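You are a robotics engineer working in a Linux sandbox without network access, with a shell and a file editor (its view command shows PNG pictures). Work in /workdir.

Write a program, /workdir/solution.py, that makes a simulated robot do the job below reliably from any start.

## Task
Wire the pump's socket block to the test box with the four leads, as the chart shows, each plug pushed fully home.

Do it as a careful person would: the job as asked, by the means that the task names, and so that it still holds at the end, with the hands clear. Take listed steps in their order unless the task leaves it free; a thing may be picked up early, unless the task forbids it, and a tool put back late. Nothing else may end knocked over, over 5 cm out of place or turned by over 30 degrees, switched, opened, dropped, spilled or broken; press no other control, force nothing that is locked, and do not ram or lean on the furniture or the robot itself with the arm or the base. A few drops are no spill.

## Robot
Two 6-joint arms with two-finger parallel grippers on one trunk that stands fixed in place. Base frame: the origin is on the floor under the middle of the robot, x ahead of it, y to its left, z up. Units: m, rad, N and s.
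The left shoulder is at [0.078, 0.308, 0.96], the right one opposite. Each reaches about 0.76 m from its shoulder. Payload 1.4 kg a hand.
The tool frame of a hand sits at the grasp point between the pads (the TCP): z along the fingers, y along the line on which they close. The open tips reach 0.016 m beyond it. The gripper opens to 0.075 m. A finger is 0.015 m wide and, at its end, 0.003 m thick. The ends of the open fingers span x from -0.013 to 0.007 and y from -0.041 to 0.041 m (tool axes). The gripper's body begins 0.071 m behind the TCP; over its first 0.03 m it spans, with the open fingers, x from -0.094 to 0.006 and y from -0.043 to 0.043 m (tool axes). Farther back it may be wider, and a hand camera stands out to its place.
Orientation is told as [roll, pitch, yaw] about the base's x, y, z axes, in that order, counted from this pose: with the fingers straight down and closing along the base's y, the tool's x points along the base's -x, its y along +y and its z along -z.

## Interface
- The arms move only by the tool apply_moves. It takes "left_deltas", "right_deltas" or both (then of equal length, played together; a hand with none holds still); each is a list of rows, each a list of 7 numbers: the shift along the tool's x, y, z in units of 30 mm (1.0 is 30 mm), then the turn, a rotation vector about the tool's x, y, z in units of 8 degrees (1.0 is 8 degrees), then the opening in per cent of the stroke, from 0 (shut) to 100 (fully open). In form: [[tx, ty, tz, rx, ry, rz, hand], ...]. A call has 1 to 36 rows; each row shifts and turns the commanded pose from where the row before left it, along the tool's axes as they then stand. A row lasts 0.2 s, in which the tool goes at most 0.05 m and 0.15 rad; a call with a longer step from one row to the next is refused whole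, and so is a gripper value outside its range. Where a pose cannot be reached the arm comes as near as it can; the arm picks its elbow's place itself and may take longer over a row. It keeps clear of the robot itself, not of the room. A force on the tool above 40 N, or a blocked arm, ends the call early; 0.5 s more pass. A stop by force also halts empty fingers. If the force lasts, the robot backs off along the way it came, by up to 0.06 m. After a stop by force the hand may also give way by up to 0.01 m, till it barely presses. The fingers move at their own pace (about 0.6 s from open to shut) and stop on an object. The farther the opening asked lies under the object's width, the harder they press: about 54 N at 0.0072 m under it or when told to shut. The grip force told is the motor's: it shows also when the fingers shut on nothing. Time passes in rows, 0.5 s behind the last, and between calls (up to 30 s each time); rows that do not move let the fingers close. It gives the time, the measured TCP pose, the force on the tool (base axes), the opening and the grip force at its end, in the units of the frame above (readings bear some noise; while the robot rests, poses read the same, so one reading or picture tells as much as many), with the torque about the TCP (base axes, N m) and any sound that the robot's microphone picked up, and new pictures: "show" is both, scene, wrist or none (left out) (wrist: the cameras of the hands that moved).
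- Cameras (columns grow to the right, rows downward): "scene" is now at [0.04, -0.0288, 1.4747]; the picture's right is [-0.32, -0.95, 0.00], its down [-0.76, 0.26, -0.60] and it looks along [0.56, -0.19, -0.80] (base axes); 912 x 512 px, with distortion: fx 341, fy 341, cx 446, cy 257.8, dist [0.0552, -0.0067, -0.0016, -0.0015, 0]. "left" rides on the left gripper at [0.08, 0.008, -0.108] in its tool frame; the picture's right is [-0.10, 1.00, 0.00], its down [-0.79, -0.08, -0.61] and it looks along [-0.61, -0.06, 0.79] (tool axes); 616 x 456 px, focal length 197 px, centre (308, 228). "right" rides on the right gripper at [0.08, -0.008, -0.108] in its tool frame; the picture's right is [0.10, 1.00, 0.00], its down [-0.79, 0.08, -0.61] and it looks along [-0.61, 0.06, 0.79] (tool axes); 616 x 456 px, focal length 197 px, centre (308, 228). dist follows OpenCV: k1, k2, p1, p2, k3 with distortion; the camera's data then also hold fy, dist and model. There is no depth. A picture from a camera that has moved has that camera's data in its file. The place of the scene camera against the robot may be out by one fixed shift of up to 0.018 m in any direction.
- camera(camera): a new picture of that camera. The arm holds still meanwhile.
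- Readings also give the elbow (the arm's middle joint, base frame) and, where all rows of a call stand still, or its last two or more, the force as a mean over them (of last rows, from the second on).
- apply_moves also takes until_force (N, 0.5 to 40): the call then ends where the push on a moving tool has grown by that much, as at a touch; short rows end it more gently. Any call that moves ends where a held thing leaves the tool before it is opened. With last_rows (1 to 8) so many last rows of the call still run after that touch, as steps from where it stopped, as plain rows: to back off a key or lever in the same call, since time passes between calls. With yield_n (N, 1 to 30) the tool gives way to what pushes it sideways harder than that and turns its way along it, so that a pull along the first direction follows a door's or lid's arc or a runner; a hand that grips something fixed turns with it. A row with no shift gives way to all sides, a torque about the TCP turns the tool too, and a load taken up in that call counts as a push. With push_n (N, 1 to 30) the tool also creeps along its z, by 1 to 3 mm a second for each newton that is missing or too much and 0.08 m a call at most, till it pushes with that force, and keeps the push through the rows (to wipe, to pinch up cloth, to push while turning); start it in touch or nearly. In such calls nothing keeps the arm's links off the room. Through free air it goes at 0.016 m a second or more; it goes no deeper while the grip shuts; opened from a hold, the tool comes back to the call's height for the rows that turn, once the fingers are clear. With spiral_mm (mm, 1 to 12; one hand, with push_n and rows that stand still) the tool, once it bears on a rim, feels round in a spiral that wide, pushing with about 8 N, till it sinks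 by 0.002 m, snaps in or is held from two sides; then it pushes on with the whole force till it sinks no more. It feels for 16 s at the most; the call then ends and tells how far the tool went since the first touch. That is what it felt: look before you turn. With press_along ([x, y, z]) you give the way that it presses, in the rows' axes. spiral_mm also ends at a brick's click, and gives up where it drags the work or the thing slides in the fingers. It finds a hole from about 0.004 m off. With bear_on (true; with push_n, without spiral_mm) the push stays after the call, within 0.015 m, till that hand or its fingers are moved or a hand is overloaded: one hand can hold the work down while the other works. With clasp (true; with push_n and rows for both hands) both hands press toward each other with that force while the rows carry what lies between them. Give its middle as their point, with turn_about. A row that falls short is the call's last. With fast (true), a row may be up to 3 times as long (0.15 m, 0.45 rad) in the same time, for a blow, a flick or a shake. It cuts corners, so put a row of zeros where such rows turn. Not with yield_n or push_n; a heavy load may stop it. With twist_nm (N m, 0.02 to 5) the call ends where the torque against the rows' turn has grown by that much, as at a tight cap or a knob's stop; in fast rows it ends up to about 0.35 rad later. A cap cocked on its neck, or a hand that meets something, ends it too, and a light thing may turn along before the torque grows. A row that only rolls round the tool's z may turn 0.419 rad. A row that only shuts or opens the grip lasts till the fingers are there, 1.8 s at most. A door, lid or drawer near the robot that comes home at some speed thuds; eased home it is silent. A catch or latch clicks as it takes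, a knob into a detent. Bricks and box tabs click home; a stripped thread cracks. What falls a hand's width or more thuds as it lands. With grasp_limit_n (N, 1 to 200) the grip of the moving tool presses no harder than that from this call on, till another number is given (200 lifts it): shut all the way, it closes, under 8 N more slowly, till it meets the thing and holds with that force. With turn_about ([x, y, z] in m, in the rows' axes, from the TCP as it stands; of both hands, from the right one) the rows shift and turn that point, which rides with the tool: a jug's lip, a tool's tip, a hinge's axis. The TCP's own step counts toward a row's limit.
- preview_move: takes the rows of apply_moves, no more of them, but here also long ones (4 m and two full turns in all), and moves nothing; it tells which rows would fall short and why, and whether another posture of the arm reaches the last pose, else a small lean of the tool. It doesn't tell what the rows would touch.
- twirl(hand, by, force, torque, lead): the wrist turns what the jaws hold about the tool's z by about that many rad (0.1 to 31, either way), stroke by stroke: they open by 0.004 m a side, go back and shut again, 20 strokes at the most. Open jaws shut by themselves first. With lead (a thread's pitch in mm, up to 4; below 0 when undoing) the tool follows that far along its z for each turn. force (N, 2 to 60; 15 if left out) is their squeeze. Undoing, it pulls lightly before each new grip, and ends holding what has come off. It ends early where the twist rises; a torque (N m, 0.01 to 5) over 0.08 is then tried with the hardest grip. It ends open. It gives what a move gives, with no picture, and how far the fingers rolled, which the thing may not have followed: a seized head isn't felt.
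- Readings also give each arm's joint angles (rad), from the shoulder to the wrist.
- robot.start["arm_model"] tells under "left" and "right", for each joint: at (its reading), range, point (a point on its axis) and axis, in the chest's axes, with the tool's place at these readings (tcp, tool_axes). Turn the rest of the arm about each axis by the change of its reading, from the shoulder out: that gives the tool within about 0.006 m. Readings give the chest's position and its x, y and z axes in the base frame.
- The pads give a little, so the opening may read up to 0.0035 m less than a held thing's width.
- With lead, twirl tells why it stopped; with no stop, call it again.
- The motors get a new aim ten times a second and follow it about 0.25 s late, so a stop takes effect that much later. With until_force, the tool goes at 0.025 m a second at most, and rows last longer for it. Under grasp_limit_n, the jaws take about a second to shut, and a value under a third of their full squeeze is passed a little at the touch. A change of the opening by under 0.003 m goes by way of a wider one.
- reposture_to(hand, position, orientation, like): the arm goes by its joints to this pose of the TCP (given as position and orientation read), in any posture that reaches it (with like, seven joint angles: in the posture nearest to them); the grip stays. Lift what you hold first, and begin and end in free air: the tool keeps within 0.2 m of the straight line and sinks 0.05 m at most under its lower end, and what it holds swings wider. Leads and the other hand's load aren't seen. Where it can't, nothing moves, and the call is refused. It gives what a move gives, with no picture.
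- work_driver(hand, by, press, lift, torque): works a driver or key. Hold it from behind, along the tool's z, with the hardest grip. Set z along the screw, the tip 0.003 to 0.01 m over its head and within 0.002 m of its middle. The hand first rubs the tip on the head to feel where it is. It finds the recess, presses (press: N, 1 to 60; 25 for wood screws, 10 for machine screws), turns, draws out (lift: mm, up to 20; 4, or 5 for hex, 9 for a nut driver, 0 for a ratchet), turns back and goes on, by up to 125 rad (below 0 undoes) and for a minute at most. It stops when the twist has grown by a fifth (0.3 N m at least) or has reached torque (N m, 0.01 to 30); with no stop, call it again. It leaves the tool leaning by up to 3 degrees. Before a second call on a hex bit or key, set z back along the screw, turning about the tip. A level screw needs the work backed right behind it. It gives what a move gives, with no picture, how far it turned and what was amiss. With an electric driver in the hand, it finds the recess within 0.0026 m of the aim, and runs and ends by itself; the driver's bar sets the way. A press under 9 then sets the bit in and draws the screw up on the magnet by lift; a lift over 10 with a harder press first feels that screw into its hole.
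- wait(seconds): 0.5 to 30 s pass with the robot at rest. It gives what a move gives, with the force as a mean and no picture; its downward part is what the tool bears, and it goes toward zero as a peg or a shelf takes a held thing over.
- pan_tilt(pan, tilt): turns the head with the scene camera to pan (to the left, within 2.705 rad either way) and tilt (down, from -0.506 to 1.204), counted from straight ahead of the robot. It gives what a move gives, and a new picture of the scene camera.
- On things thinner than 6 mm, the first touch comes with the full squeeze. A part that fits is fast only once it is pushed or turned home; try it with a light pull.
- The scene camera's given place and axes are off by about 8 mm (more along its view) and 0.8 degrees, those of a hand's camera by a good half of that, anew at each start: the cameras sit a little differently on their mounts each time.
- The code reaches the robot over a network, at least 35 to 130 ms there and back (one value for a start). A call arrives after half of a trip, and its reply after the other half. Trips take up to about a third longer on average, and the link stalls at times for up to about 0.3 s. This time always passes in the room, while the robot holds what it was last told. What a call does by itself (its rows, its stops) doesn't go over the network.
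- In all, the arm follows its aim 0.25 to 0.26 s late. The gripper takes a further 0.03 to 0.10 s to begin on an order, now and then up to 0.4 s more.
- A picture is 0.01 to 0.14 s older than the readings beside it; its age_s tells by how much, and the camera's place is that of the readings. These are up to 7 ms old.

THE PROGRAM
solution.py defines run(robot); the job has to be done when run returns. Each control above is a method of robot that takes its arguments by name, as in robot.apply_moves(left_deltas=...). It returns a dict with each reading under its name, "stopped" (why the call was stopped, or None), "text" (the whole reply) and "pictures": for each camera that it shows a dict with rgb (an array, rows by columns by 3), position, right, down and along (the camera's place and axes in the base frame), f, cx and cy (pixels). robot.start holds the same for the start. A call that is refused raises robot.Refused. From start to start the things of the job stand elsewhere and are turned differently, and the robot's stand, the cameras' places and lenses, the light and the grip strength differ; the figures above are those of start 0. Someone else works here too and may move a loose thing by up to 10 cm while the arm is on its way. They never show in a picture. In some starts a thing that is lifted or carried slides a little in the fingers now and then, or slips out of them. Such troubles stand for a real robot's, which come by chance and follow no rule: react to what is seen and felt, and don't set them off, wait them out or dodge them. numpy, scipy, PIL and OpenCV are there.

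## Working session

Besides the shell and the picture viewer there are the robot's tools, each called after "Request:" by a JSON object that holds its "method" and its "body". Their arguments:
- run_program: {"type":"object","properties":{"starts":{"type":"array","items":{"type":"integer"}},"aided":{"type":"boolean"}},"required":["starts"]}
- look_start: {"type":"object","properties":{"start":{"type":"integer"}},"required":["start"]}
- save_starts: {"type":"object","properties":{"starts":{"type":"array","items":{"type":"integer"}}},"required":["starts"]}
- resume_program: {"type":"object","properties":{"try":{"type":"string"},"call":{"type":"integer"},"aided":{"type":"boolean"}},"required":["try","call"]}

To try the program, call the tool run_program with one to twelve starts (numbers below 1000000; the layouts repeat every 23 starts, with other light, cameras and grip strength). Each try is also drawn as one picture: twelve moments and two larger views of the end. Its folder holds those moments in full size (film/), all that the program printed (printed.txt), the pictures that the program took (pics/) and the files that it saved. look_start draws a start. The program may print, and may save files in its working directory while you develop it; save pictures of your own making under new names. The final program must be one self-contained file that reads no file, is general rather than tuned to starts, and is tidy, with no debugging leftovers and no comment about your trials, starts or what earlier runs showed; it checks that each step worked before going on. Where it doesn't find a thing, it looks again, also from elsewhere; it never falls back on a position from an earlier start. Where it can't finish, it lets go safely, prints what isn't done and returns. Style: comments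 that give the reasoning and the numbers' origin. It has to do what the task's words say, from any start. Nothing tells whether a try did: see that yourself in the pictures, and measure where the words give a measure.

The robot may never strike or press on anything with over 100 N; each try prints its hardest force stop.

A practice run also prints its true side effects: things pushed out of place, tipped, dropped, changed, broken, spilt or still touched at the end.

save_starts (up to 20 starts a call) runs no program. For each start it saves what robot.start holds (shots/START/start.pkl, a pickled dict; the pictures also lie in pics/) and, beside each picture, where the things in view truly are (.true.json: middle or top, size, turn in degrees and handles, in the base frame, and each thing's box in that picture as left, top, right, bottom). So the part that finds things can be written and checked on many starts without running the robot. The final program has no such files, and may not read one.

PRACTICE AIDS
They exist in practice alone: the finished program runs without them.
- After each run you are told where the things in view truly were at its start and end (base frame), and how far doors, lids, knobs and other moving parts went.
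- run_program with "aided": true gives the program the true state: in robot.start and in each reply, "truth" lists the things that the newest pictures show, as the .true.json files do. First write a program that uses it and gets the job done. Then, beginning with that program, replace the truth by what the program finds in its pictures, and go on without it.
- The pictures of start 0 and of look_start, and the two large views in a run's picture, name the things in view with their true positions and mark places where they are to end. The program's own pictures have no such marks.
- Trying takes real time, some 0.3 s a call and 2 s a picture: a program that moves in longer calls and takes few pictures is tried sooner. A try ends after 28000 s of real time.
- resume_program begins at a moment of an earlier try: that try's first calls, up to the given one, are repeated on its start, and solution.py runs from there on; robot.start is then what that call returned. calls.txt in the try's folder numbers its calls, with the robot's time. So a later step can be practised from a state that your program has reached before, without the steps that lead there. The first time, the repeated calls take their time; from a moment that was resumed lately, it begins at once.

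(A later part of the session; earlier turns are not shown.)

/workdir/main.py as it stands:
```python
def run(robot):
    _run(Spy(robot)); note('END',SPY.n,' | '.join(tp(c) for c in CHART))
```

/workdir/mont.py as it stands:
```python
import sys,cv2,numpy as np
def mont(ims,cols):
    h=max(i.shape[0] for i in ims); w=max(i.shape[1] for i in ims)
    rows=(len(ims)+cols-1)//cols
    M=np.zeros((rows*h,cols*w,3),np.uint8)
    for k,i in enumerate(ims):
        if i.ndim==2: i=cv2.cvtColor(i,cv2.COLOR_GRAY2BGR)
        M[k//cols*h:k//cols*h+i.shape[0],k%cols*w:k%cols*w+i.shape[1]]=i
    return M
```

Request:
{"method": "run_program", "body": {"starts": [0,1,2,4,5,6,10,11,14,16,18,19], "aided": true}}

```text
start 0: the program ran to its end; ended at 570 s after 456 calls; force stops 0; side effects: none; picture: runs/021_start0/film.png
truly, at the start (base frame, m): green test lead middle [0.453, 0.199, 0.743]; green plug middle [0.579, 0.242, 0.747], turned -82.0 degrees; green plug middle [0.587, 0.189, 0.747], turned -83.0 degrees; red test lead middle [0.407, -0.533, 0.743]; red plug middle [0.54, -0.524, 0.747], turned -98.0 degrees; red plug middle [0.532, -0.577, 0.747], turned -98.0 degrees; blue test lead middle [0.435, 0.299, 0.744]; blue plug middle [0.518, 0.405, 0.747], turned -51.0 degrees; blue plug middle [0.552, 0.362, 0.747], turned -54.0 degrees; yellow test lead middle [0.571, -0.403, 0.743]; yellow plug middle [0.697, -0.36, 0.747], turned -83.0 degrees; yellow plug middle [0.704, -0.414, 0.747], turned -83.0 degrees
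truly, at the end (base frame, m): green test lead middle [0.439, 0.019, 0.771]; green plug middle [0.483, -0.16, 0.785], turned -91.0 degrees; green plug middle [0.483, 0.135, 0.785], turned -90.0 degrees; red test lead middle [0.39, 0.011, 0.773]; red plug middle [0.483, 0.09, 0.785], turned -89.0 degrees; red plug middle [0.483, -0.08, 0.785], turned -90.0 degrees; blue test lead middle [0.426, 0.012, 0.774]; blue plug middle [0.483, 0.045, 0.785], turned -90.0 degrees; blue plug middle [0.483, -0.12, 0.785], turned -90.0 degrees; yellow test lead middle [0.42, -0.124, 0.773]; yellow plug middle [0.483, 0.0, 0.785], turned 90.0 degrees; yellow plug middle [0.483, -0.24, 0.785], turned -90.0 degrees
All four leads are wired as the chart shows, and their plugs are home.

start 1: the program ran to its end; ended at 42 s after 34 calls; force stops 0; side effects: none; picture: runs/021_start1/film.png
truly, at the start (base frame, m): green test lead middle [0.507, 0.177, 0.743]; green plug middle [0.627, 0.2, 0.747], turned -74.0 degrees; green plug middle [0.641, 0.148, 0.747], turned -74.0 degrees; red test lead middle [0.419, -0.616, 0.743]; red plug middle [0.536, -0.552, 0.747], turned -73.0 degrees; red plug middle [0.552, -0.603, 0.747], turned -73.0 degrees; blue test lead middle [0.634, 0.314, 0.743]; blue plug middle [0.767, 0.3, 0.747], turned -107.0 degrees; blue plug middle [0.751, 0.249, 0.747], turned -107.0 degrees; yellow test lead middle [0.584, -0.408, 0.743]; yellow plug middle [0.721, -0.413, 0.747], turned -128.0 degrees; yellow plug middle [0.688, -0.455, 0.747], turned -128.0 degrees
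truly, at the end (base frame, m): green test lead middle [0.507, 0.177, 0.743]; green plug middle [0.627, 0.2, 0.747], turned -74.0 degrees; green plug middle [0.641, 0.148, 0.747], turned -74.0 degrees; red test lead middle [0.419, -0.616, 0.743]; red plug middle [0.536, -0.552, 0.747], turned -73.0 degrees; red plug middle [0.552, -0.603, 0.747], turned -73.0 degrees; blue test lead middle [0.634, 0.314, 0.743]; blue plug middle [0.767, 0.3, 0.747], turned -107.0 degrees; blue plug middle [0.751, 0.249, 0.747], turned -107.0 degrees; yellow test lead middle [0.584, -0.408, 0.743]; yellow plug middle [0.721, -0.413, 0.747], turned -128.0 degrees; yellow plug middle [0.688, -0.455, 0.747], turned -128.0 degrees
The hand cameras did not get a good enough look at the panel.
Not done: the green lead is not known to be home in EARTH.
Not done: the green lead is not known to be home in PE.
Not done: the yellow lead is not known to be home in 12 uF.
Not done: the yellow lead is not known to be home in Z.
Not done: the blue lead is not known to be home in V.
Not done: the blue lead is not known to be home in N.
Not done: the red lead is not known to be home in L.
Not done: the red lead is not known to be home in U.

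start 2: the program ran to its end; ended at 650 s after 481 calls; force stops 0; side effects: none; picture: runs/021_start2/film.png
truly, at the start (base frame, m): green test lead middle [0.442, 0.269, 0.744]; green plug middle [0.568, 0.205, 0.747], turned -120.0 degrees; green plug middle [0.525, 0.177, 0.747], turned -126.0 degrees; red test lead middle [0.497, -0.416, 0.743]; red plug middle [0.628, -0.441, 0.747], turned -112.0 degrees; red plug middle [0.607, -0.491, 0.747], turned -112.0 degrees; blue test lead middle [0.555, 0.325, 0.743]; blue plug middle [0.679, 0.374, 0.747], turned -79.0 degrees; blue plug middle [0.688, 0.321, 0.747], turned -80.0 degrees; yellow test lead middle [0.567, -0.385, 0.743]; yellow plug middle [0.697, -0.352, 0.747], turned -87.0 degrees; yellow plug middle [0.699, -0.406, 0.747], turned -88.0 degrees
truly, at the end (base frame, m): green test lead middle [0.425, -0.015, 0.761]; green plug middle [0.483, 0.135, 0.785], turned -90.0 degrees; green plug middle [0.483, -0.16, 0.785], turned -91.0 degrees; red test lead middle [0.431, -0.05, 0.784]; red plug middle [0.483, -0.08, 0.785], turned -90.0 degrees; red plug middle [0.483, 0.09, 0.785], turned -90.0 degrees; blue test lead middle [0.386, -0.002, 0.772]; blue plug middle [0.483, 0.045, 0.785], turned -90.0 degrees; blue plug middle [0.483, -0.12, 0.785], turned 90.0 degrees; yellow test lead middle [0.436, -0.16, 0.771]; yellow plug middle [0.483, -0.24, 0.785], turned -90.0 degrees; yellow plug middle [0.483, 0.0, 0.785], turned -89.0 degrees
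All four leads are wired as the chart shows, and their plugs are home.

start 4: the program ran to its end; ended at 42 s after 34 calls; force stops 0; side effects: none; picture: runs/021_start4/film.png
truly, at the start (base frame, m): green test lead middle [0.418, 0.151, 0.743]; green plug middle [0.542, 0.2, 0.747], turned -81.0 degrees; green plug middle [0.552, 0.146, 0.747], turned -80.0 degrees; red test lead middle [0.574, -0.45, 0.743]; red plug middle [0.707, -0.463, 0.747], turned -107.0 degrees; red plug middle [0.691, -0.515, 0.747], turned -107.0 degrees; blue test lead middle [0.564, 0.184, 0.743]; blue plug middle [0.687, 0.238, 0.747], turned -78.0 degrees; blue plug middle [0.698, 0.185, 0.747], turned -78.0 degrees; yellow test lead middle [0.512, -0.412, 0.744]; yellow plug middle [0.636, -0.366, 0.747], turned -82.0 degrees; yellow plug middle [0.648, -0.42, 0.747], turned -84.0 degrees
truly, at the end (base frame, m): green test lead middle [0.418, 0.151, 0.743]; green plug middle [0.542, 0.2, 0.747], turned -81.0 degrees; green plug middle [0.552, 0.146, 0.747], turned -80.0 degrees; red test lead middle [0.574, -0.45, 0.743]; red plug middle [0.707, -0.463, 0.747], turned -107.0 degrees; red plug middle [0.691, -0.515, 0.747], turned -107.0 degrees; blue test lead middle [0.564, 0.184, 0.743]; blue plug middle [0.687, 0.238, 0.747], turned -78.0 degrees; blue plug middle [0.698, 0.185, 0.747], turned -78.0 degrees; yellow test lead middle [0.512, -0.412, 0.744]; yellow plug middle [0.636, -0.366, 0.747], turned -82.0 degrees; yellow plug middle [0.648, -0.42, 0.747], turned -84.0 degrees
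The hand cameras did not get a good enough look at the panel.
Not done: the green lead is not known to be home in EARTH.
Not done: the green lead is not known to be home in PE.
Not done: the yellow lead is not known to be home in 12 uF.
Not done: the yellow lead is not known to be home in Z.
Not done: the blue lead is not known to be home in V.
Not done: the blue lead is not known to be home in N.
Not done: the red lead is not known to be home in L.
Not done: the red lead is not known to be home in U.

start 5: the program ran to its end; ended at 631 s after 480 calls; force stops 0; side effects: none; picture: runs/021_start5/film.png
truly, at the start (base frame, m): green test lead middle [0.605, 0.225, 0.743]; green plug middle [0.734, 0.24, 0.747], turned -88.0 degrees; red test lead middle [0.415, -0.53, 0.743]; red plug middle [0.548, -0.516, 0.747], turned -96.0 degrees; red plug middle [0.542, -0.57, 0.747], turned -96.0 degrees; blue test lead middle [0.61, 0.397, 0.743]; blue plug middle [0.737, 0.355, 0.747], turned -119.0 degrees; blue plug middle [0.71, 0.308, 0.747], turned -119.0 degrees; yellow test lead middle [0.513, -0.373, 0.743]; yellow plug middle [0.647, -0.349, 0.747], turned -97.0 degrees; yellow plug middle [0.64, -0.402, 0.747], turned -97.0 degrees
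truly, at the end (base frame, m): green test lead middle [0.397, -0.013, 0.771]; green plug middle [0.483, -0.16, 0.785], turned -91.0 degrees; green plug middle [0.483, 0.135, 0.785], turned -90.0 degrees; red test lead middle [0.388, 0.014, 0.781]; red plug middle [0.483, 0.09, 0.785], turned -90.0 degrees; red plug middle [0.483, -0.08, 0.785], turned -90.0 degrees; blue test lead middle [0.372, -0.005, 0.775]; blue plug middle [0.483, -0.12, 0.785], turned -90.0 degrees; blue plug middle [0.483, 0.045, 0.785], turned -90.0 degrees; yellow test lead middle [0.41, -0.149, 0.771]; yellow plug middle [0.483, -0.24, 0.785], turned -90.0 degrees; yellow plug middle [0.483, 0.0, 0.785], turned -90.0 degrees
All four leads are wired as the chart shows, and their plugs are home.

start 6: the program ran to its end; ended at 37 s after 34 calls; force stops 0; side effects: none; picture: runs/021_start6/film.png
truly, at the start (base frame, m): green test lead middle [0.547, 0.225, 0.743]; green plug middle [0.664, 0.256, 0.747], turned -69.0 degrees; green plug middle [0.684, 0.206, 0.747], turned -69.0 degrees; red test lead middle [0.621, -0.455, 0.743]; red plug middle [0.714, -0.361, 0.747], turned -55.0 degrees; red plug middle [0.745, -0.404, 0.747], turned -55.0 degrees; blue test lead middle [0.512, 0.444, 0.743]; blue plug middle [0.637, 0.398, 0.747], turned -122.0 degrees; blue plug middle [0.609, 0.352, 0.747], turned -122.0 degrees; yellow test lead middle [0.484, -0.373, 0.743]; yellow plug middle [0.621, -0.364, 0.747], turned -111.0 degrees; yellow plug middle [0.602, -0.414, 0.747], turned -111.0 degrees
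truly, at the end (base frame, m): green test lead middle [0.547, 0.225, 0.743]; green plug middle [0.664, 0.256, 0.747], turned -69.0 degrees; green plug middle [0.684, 0.206, 0.747], turned -69.0 degrees; red test lead middle [0.621, -0.455, 0.743]; red plug middle [0.714, -0.361, 0.747], turned -55.0 degrees; red plug middle [0.745, -0.404, 0.747], turned -55.0 degrees; blue test lead middle [0.512, 0.444, 0.743]; blue plug middle [0.637, 0.398, 0.747], turned -122.0 degrees; blue plug middle [0.609, 0.352, 0.747], turned -122.0 degrees; yellow test lead middle [0.484, -0.373, 0.743]; yellow plug middle [0.621, -0.364, 0.747], turned -111.0 degrees; yellow plug middle [0.602, -0.414, 0.747], turned -111.0 degrees
The hand cameras did not get a good enough look at the panel.
Not done: the green lead is not known to be home in EARTH.
Not done: the green lead is not known to be home in PE.
Not done: the yellow lead is not known to be home in 12 uF.
Not done: the yellow lead is not known to be home in Z.
Not done: the blue lead is not known to be home in V.
Not done: the blue lead is not known to be home in N.
Not done: the red lead is not known to be home in L.
Not done: the red lead is not known to be home in U.

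start 10: the program ran to its end; ended at 41 s after 34 calls; force stops 0; side effects: none; picture: runs/021_start10/film.png
truly, at the start (base frame, m): green test lead middle [0.433, 0.206, 0.744]; green plug middle [0.558, 0.253, 0.747], turned -82.0 degrees; green plug middle [0.566, 0.199, 0.747], turned -81.0 degrees; red test lead middle [0.653, -0.454, 0.743]; red plug middle [0.742, -0.355, 0.747], turned -54.0 degrees; red plug middle [0.774, -0.398, 0.747], turned -54.0 degrees; blue test lead middle [0.488, 0.298, 0.743]; blue plug middle [0.58, 0.395, 0.747], turned -55.0 degrees; blue plug middle [0.611, 0.351, 0.747], turned -55.0 degrees; yellow test lead middle [0.374, -0.466, 0.743]; yellow plug middle [0.498, -0.415, 0.747], turned -79.0 degrees; yellow plug middle [0.508, -0.468, 0.747], turned -79.0 degrees
truly, at the end (base frame, m): green test lead middle [0.433, 0.206, 0.744]; green plug middle [0.558, 0.253, 0.747], turned -82.0 degrees; green plug middle [0.566, 0.199, 0.747], turned -81.0 degrees; red test lead middle [0.653, -0.454, 0.743]; red plug middle [0.742, -0.355, 0.747], turned -54.0 degrees; red plug middle [0.774, -0.398, 0.747], turned -54.0 degrees; blue test lead middle [0.488, 0.298, 0.743]; blue plug middle [0.58, 0.395, 0.747], turned -55.0 degrees; blue plug middle [0.611, 0.351, 0.747], turned -55.0 degrees; yellow test lead middle [0.374, -0.466, 0.743]; yellow plug middle [0.498, -0.415, 0.747], turned -79.0 degrees; yellow plug middle [0.508, -0.468, 0.747], turned -79.0 degrees
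The hand cameras did not get a good enough look at the panel.
Not done: the green lead is not known to be home in EARTH.
Not done: the green lead is not known to be home in PE.
Not done: the yellow lead is not known to be home in 12 uF.
Not done: the yellow lead is not known to be home in Z.
Not done: the blue lead is not known to be home in V.
Not done: the blue lead is not known to be home in N.
Not done: the red lead is not known to be home in L.
Not done: the red lead is not known to be home in U.

start 11: the program ran to its end; ended at 101 s after 88 calls; force stops 0; side effects: none; picture: runs/021_start11/film.png
truly, at the start (base frame, m): green test lead middle [0.526, 0.357, 0.743]; green plug middle [0.655, 0.391, 0.747], turned -87.0 degrees; green plug middle [0.658, 0.338, 0.747], turned -87.0 degrees; red test lead middle [0.437, -0.476, 0.743]; red plug middle [0.555, -0.413, 0.747], turned -73.0 degrees; red plug middle [0.57, -0.465, 0.747], turned -73.0 degrees; blue test lead middle [0.64, 0.481, 0.743]; blue plug middle [0.774, 0.474, 0.747], turned -104.0 degrees; blue plug middle [0.76, 0.422, 0.747], turned -104.0 degrees; yellow test lead middle [0.545, -0.309, 0.743]; yellow plug middle [0.66, -0.288, 0.747], turned -68.0 degrees; yellow plug middle [0.68, -0.338, 0.747], turned -68.0 degrees
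truly, at the end (base frame, m): green test lead middle [0.526, 0.357, 0.743]; green plug middle [0.655, 0.391, 0.747], turned -87.0 degrees; green plug middle [0.658, 0.338, 0.747], turned -87.0 degrees; red test lead middle [0.437, -0.476, 0.743]; red plug middle [0.555, -0.413, 0.747], turned -73.0 degrees; red plug middle [0.57, -0.465, 0.747], turned -73.0 degrees; blue test lead middle [0.64, 0.481, 0.743]; blue plug middle [0.774, 0.474, 0.747], turned -104.0 degrees; blue plug middle [0.76, 0.422, 0.747], turned -104.0 degrees; yellow test lead middle [0.545, -0.309, 0.743]; yellow plug middle [0.66, -0.288, 0.747], turned -68.0 degrees; yellow plug middle [0.68, -0.338, 0.747], turned -68.0 degrees
The hand cameras did not get a good enough look at the panel.
Not done: the green lead is not known to be home in EARTH.
Not done: the green lead is not known to be home in PE.
Not done: the yellow lead is not known to be home in 12 uF.
Not done: the yellow lead is not known to be home in Z.
Not done: the blue lead is not known to be home in V.
Not done: the blue lead is not known to be home in N.
Not done: the red lead is not known to be home in L.
Not done: the red lead is not known to be home in U.

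start 14: the program ran to its end; ended at 40 s after 34 calls; force stops 0; side effects: none; picture: runs/021_start14/film.png
truly, at the start (base frame, m): green test lead middle [0.463, 0.228, 0.743]; green plug middle [0.589, 0.202, 0.747], turned -107.0 degrees; green plug middle [0.574, 0.151, 0.747], turned -107.0 degrees; red test lead middle [0.558, -0.46, 0.743]; red plug middle [0.689, -0.488, 0.747], turned -114.0 degrees; red plug middle [0.666, -0.537, 0.747], turned -112.0 degrees; blue test lead middle [0.608, 0.315, 0.743]; blue plug middle [0.71, 0.4, 0.747], turned -62.0 degrees; blue plug middle [0.736, 0.353, 0.747], turned -62.0 degrees; yellow test lead middle [0.524, -0.405, 0.744]; yellow plug middle [0.655, -0.378, 0.747], turned -68.0 degrees
truly, at the end (base frame, m): green test lead middle [0.463, 0.228, 0.743]; green plug middle [0.589, 0.202, 0.747], turned -107.0 degrees; green plug middle [0.574, 0.151, 0.747], turned -107.0 degrees; red test lead middle [0.558, -0.46, 0.743]; red plug middle [0.689, -0.488, 0.747], turned -114.0 degrees; red plug middle [0.666, -0.537, 0.747], turned -112.0 degrees; blue test lead middle [0.608, 0.315, 0.743]; blue plug middle [0.71, 0.4, 0.747], turned -62.0 degrees; blue plug middle [0.736, 0.353, 0.747], turned -62.0 degrees; yellow test lead middle [0.524, -0.405, 0.744]; yellow plug middle [0.634, -0.33, 0.747], turned -67.0 degrees; yellow plug middle [0.655, -0.378, 0.747], turned -68.0 degrees
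The hand cameras did not get a good enough look at the panel.
Not done: the green lead is not known to be home in EARTH.
Not done: the green lead is not known to be home in PE.
Not done: the yellow lead is not known to be home in 12 uF.
Not done: the yellow lead is not known to be home in Z.
Not done: the blue lead is not known to be home in V.
Not done: the blue lead is not known to be home in N.
Not done: the red lead is not known to be home in L.
Not done: the red lead is not known to be home in U.

start 16: the program ran to its end; ended at 43 s after 34 calls; force stops 0; side effects: none; picture: runs/021_start16/film.png
truly, at the start (base frame, m): green test lead middle [0.555, 0.132, 0.744]; green plug middle [0.675, 0.168, 0.747], turned -71.0 degrees; green plug middle [0.692, 0.117, 0.747], turned -71.0 degrees; red test lead middle [0.522, -0.568, 0.743]; red plug middle [0.618, -0.659, 0.747], turned -121.0 degrees; blue test lead middle [0.493, 0.224, 0.743]; blue plug middle [0.595, 0.31, 0.747], turned -62.0 degrees; blue plug middle [0.621, 0.262, 0.747], turned -62.0 degrees; yellow test lead middle [0.547, -0.518, 0.744]; yellow plug middle [0.686, -0.48, 0.747], turned -69.0 degrees
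truly, at the end (base frame, m): green test lead middle [0.555, 0.132, 0.744]; green plug middle [0.675, 0.168, 0.747], turned -71.0 degrees; green plug middle [0.692, 0.117, 0.747], turned -71.0 degrees; red test lead middle [0.522, -0.568, 0.743]; red plug middle [0.647, -0.615, 0.747], turned -119.0 degrees; red plug middle [0.618, -0.659, 0.747], turned -121.0 degrees; blue test lead middle [0.493, 0.224, 0.743]; blue plug middle [0.595, 0.31, 0.747], turned -62.0 degrees; blue plug middle [0.621, 0.262, 0.747], turned -62.0 degrees; yellow test lead middle [0.547, -0.518, 0.744]; yellow plug middle [0.64, -0.433, 0.747], turned -63.0 degrees; yellow plug middle [0.686, -0.48, 0.747], turned -69.0 degrees
The hand cameras did not get a good enough look at the panel.
Not done: the green lead is not known to be home in EARTH.
Not done: the green lead is not known to be home in PE.
Not done: the yellow lead is not known to be home in 12 uF.
Not done: the yellow lead is not known to be home in Z.
Not done: the blue lead is not known to be home in V.
Not done: the blue lead is not known to be home in N.
Not done: the red lead is not known to be home in L.
Not done: the red lead is not known to be home in U.

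start 18: the program ran to its end; ended at 1124 s after 778 calls; force stops 0; side effects: none; picture: runs/021_start18/film.png
truly, at the start (base frame, m): green test lead middle [0.467, 0.301, 0.743]; green plug middle [0.599, 0.281, 0.747], turned -110.0 degrees; green plug middle [0.581, 0.231, 0.747], turned -110.0 degrees; red test lead middle [0.617, -0.415, 0.743]; red plug middle [0.742, -0.36, 0.747], turned -106.0 degrees; red plug middle [0.727, -0.412, 0.747], turned -106.0 degrees; blue test lead middle [0.61, 0.274, 0.747]; blue plug middle [0.742, 0.273, 0.747], turned -100.0 degrees; blue plug middle [0.733, 0.221, 0.747], turned -100.0 degrees; yellow test lead middle [0.521, -0.349, 0.743]
truly, at the end (base frame, m): green test lead middle [0.458, 0.016, 0.768]; green plug middle [0.483, 0.135, 0.785], turned -90.0 degrees; green plug middle [0.483, -0.16, 0.785], turned -90.0 degrees; red test lead middle [0.382, -0.01, 0.776]; red plug middle [0.483, 0.09, 0.785], turned 90.0 degrees; red plug middle [0.483, -0.08, 0.785], turned -90.0 degrees; blue test lead middle [0.4, 0.001, 0.786]; blue plug middle [0.483, -0.12, 0.785], turned -90.0 degrees; blue plug middle [0.483, 0.045, 0.785], turned 90.0 degrees; yellow test lead middle [0.377, -0.108, 0.771]; yellow plug middle [0.481, 0.0, 0.785], turned -90.0 degrees; yellow plug middle [0.481, -0.24, 0.785], turned -91.0 degrees
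All four leads are wired as the chart shows, and their plugs are home.

start 19: the program ran to its end; ended at 729 s after 541 calls; force stops 0; side effects: none; picture: runs/021_start19/film.png
truly, at the start (base frame, m): green test lead middle [0.467, 0.182, 0.744]; green plug middle [0.6, 0.179, 0.747], turned -103.0 degrees; green plug middle [0.588, 0.127, 0.747], turned -103.0 degrees; red test lead middle [0.626, -0.52, 0.743]; red plug middle [0.749, -0.477, 0.747], turned -124.0 degrees; red plug middle [0.719, -0.521, 0.747], turned -124.0 degrees; blue test lead middle [0.549, 0.201, 0.743]; blue plug middle [0.681, 0.224, 0.747], turned -92.0 degrees; blue plug middle [0.68, 0.17, 0.747], turned -92.0 degrees; yellow test lead middle [0.438, -0.503, 0.743]; yellow plug middle [0.565, -0.461, 0.747], turned -83.0 degrees; yellow plug middle [0.572, -0.514, 0.747], turned -83.0 degrees
truly, at the end (base frame, m): green test lead middle [0.398, -0.112, 0.769]; green plug middle [0.483, -0.26, 0.785], turned -92.0 degrees; green plug middle [0.483, 0.035, 0.785], turned -90.0 degrees; red test lead middle [0.447, -0.15, 0.786]; red plug middle [0.483, -0.18, 0.785], turned -90.0 degrees; red plug middle [0.483, -0.01, 0.785], turned -89.0 degrees; blue test lead middle [0.398, -0.095, 0.768]; blue plug middle [0.483, -0.22, 0.785], turned -91.0 degrees; blue plug middle [0.483, -0.055, 0.785], turned -90.0 degrees; yellow test lead middle [0.38, -0.23, 0.774]; yellow plug middle [0.483, -0.34, 0.785], turned -90.0 degrees; yellow plug middle [0.483, -0.1, 0.785], turned -90.0 degrees
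All four leads are wired as the chart shows, and their plugs are home.
```

```bash
cd /workdir; ls; ls runs | tail -20; wc -l src/*.py dev.py main.py; cat nn.sh; cat runs/021_start1/notes.txt | head -60
```

```text
build.sh
dev.py
devlib.py
exp1.py
exp10.py
exp11.py
exp12.py
exp13.py
exp2.py
exp3.py
exp4.py
exp5.py
exp6.py
exp7.py
exp8.py
exp9.py
exp_head.py
kin.py
lib.py
main.py
mont.py
nn.sh
pics
runs
shots
show.py
solution.py
src
src_old
start0
t1.py
t10.py
t11.py
t12.py
t13.py
t14.py
t15.py
t16.py
t17.py
t18.py
t19.py
t2.py
t20.py
t21.py
t22.py
t23.py
t24.py
t25.py
t26.py
t27.py
t28.py
t29.py
t3.py
t30.py
t31.py
t32.py
t33.py
t34.py
t4.py
t5.py
t6.py
t7.py
t8.py
t9.py
tr.py
v
016_start8
017_start2
018_start0
019_start0
020_start1
020_start16
020_start3
020_start6
021_start0
021_start1
021_start10
021_start11
021_start14
021_start16
021_start18
021_start19
021_start2
021_start4
021_start5
021_start6
  109 src/a_geom.py
  165 src/b_panel.py
   46 src/b_room.py
  296 src/c_arm.py
  154 src/c_leads.py
  203 src/d_plan.py
  410 src/e_job.py
   45 dev.py
    2 main.py
 1430 total
#!/bin/bash
grep -v -e creep -e align -e slide -e 'seen.*doubt [4-9]' -e 'seen.*doubt [1-9][0-9]' -e '  f [12]' -e before -e ' near ' runs/$1/notes.txt | sed 's/cmd-pos \[[^]]*\]//' | cut -c1-${2:-170}
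0 match 0.86
31 right n 7 [ -3.7 -19.4   1.8  -7.7  -4.3   1.8   5.4 -11.5   7.5 -59.7  14.6  14.2  -8.7  10.2   2.2]
31 PARK FAILED
32 PARK FAILED
32 PARK FAILED
32 PARK FAILED
32 PARK FAILED
32 PARK FAILED
32 PARK FAILED
32 PARK FAILED
32 PARK FAILED
32 left n 0 [0. 0. 0. 0. 0. 0. 0. 0. 0. 0. 0. 0. 0. 0. 0.]
32 PARK FAILED
32 PARK FAILED
32 PARK FAILED
32 PARK FAILED
32 PARK FAILED
32 PARK FAILED
32 PARK FAILED
32 PARK FAILED
32 left n 0 [0. 0. 0. 0. 0. 0. 0. 0. 0. 0. 0. 0. 0. 0. 0.]
34 END 34 (128,118,-38 h16 t90) (142,66,-38 h16 t90) | (224,-488,-38 h-38 t90) (191,-530,-38 h-38 t90) | (268,223,-38 h-17 t90) (252,172,-38 h-17 t90) | (37,-634,-38 h17 t90) (53,-685,-38 h17 t90)
```

```bash
cd /workdir; cat dev.py main.py build.sh lib.py
```

```text
import pickle as _pk
np.set_printoptions(precision=1,suppress=True,linewidth=200)
D=np.radians; K6=np.r_[[1000]*3,[57.3]*3]
class Spy:
    def __init__(s,robot):
        s._r=robot; s.start=robot.start; s.Refused=robot.Refused; s.n=0; s.truth=[]
        s.f=open('log.pkl','wb'); _pk.dump(('start',{},robot.start),s.f); globals()['SPY']=s
    def __getattr__(s,name):
        def call(**kw):
            r=getattr(s._r,name)(**kw); s.n+=1
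            if r.get('truth'): s.truth=r['truth']
            extra=[l for l in r['text'].split('\n') if name=='apply_moves' and (not any(l.startswith(p) for p in('time','left','right','chest','head','stops so')) or 'reach' in l)]
            if extra: note('      !',[l[:150] for l in extra])
            _pk.dump((name,kw,{k:v for k,v in r.items() if k!='pictures'}),s.f); s.f.flush(); return r
        return call
def note(*a):
    with open('notes.txt','a') as f: print(SPY.n,*a,file=f)
def st(A,tag,goal=None):
    note(tag,'pos',A.pose[:3,3]*1000,'cmd-pos',gap(A.reading,A.command)*K6,'' if goal is None else f'goal-pos {gap(A.pose,goal)*K6}','F',np.array(A.reply[A.side+'_wrist_force']),'w',A.width,'sq',A.squeeze)
def true_plugs(colour,y0):
    return [(np.array(t['centre'])-[.491,y0,.785]-.008*along(D(t['yaw']+90)),D(t['yaw']+90),t['tilt']) for t in SPY.truth if t['name']==colour+' plug']
def pp(pose): return '(%.0f,%.0f,%.0f h%.0f)'%(*(pose[:3,3]*1000),np.degrees(heading_of(pose)))
def _true(colour):
    if 'y0' not in SPY.__dict__: SPY.y0=np.mean([inv(a.base)[1,3] for a in JOB.arms])
    return true_plugs(colour,SPY.y0)
def tp(colour): return ' '.join('(%.0f,%.0f,%.0f h%.0f t%d)'%(*(c*1000),np.degrees((h+np.pi)%(2*np.pi)-np.pi),t) for c,h,t in _true(colour))
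def in_hand(arm,colour):
    T=_true(colour)
    if not T: return ''
    p=(arm.pose@HELD)[:3,3]; c,h,t=min(T,key=lambda x:norm(x[0]-p))
    return '(%.1f,%.1f,%.1f t%d) rel (%.1f,%.1f,%.1f)'%(*(c*1000),t,*((c-p)*1000))
import sys as _sys, time as _time
def keep(view,tag,arm):
    with open('shots.pkl','ab') as f: _pk.dump((SPY.n,tag,arm.side,view.__dict__,arm.pose,dict(JOB.faces.filled),SPY.truth),f)
    return view
_sight=Job.sight
def _keep_sight(self,view):
    f=_sys._getframe(1); keep(view,f.f_code.co_name+' '+str(f.f_locals.get('colour','')),self.active); return _sight(self,view)
Job.sight=_keep_sight
_init=Job.__init__
def _job_init(self,robot): _init(self,robot); globals()['JOB']=self
Job.__init__=_job_init
_run=run
def run(robot):
    _run(Spy(robot)); note('END',SPY.n,' | '.join(tp(c) for c in CHART))
#!/bin/bash
cd /workdir; cat src/[a-y]_*.py dev.py $1 > solution.py; python3 -c "import solution"
import os; os.environ["OMP_NUM_THREADS"]="1"; os.environ["OPENBLAS_NUM_THREADS"]="1"
import glob,pickle,json,time,os,sys
for _f in sorted(glob.glob('/workdir/src/[a-y]_*.py')): exec(compile(open(_f).read(),_f,'exec'))
from mont import mont
np.set_printoptions(precision=2,suppress=True,linewidth=170)
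def load(run):
    f=open(glob.glob(f'/workdir/runs/{run}*/log.pkl')[0],'rb'); L=[]
    while True:
        try: L.append(pickle.load(f))
        except EOFError: return L
def up(rgb): return rgb[::-1,::-1,::-1].copy()
def crop(im,x,y,w,h,k): return cv2.resize(im[y:y+h,x:x+w],None,fx=k,fy=k,interpolation=cv2.INTER_CUBIC)
def label(im,t): cv2.putText(im,str(t),(5,22),0,.7,(0,0,255),2); return im
def shots(run):
    out=[]
    for side,tag,vd,pose,w,truth,ib in pickle.load(open(glob.glob(f'/workdir/runs/{run}*/shots.pkl')[0],'rb')):
        v=View.__new__(View); v.__dict__=vd; out.append((side,tag,v,pose,w,truth,ib))
    return out
def boxes_on(im,v,B=None):
    for b in (FIXTURES if B is None else B):
        c=np.array([[x,y,z] for x in b[:2] for y in b[2:4] for z in (BENCH,b[4])])
        for i in range(8):
            for j in (1,2,4):
                if not i&j:
                    p=np.linspace(c[i],c[i|j],20); p=p[((p-v.pose[:3,3])@v.pose[:3,2])>.03]
                    if len(p)>1: cv2.polylines(im,[(v.pixels(p)*16).astype(np.int32)],False,(255,0,255),1,cv2.LINE_AA,4)
    return im
def kept(run):
    f=open(glob.glob(f'/workdir/runs/{run}*/shots.pkl')[0],'rb'); out=[]
    while True:
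        try: n,tag,side,vd,pose,filled,truth=pickle.load(f)
        except EOFError: return out
        v=View.__new__(View); v.__dict__=vd; out.append((n,tag,side,v,pose,filled,truth))
def grid(ims,cols,name='v/a.png'):
    h,w=ims[0].shape[:2]; ims=ims+[np.zeros_like(ims[0])]*(-len(ims)%cols)
    cv2.imwrite(name,np.vstack([np.hstack(ims[i:i+cols]) for i in range(0,len(ims),cols)]))
```

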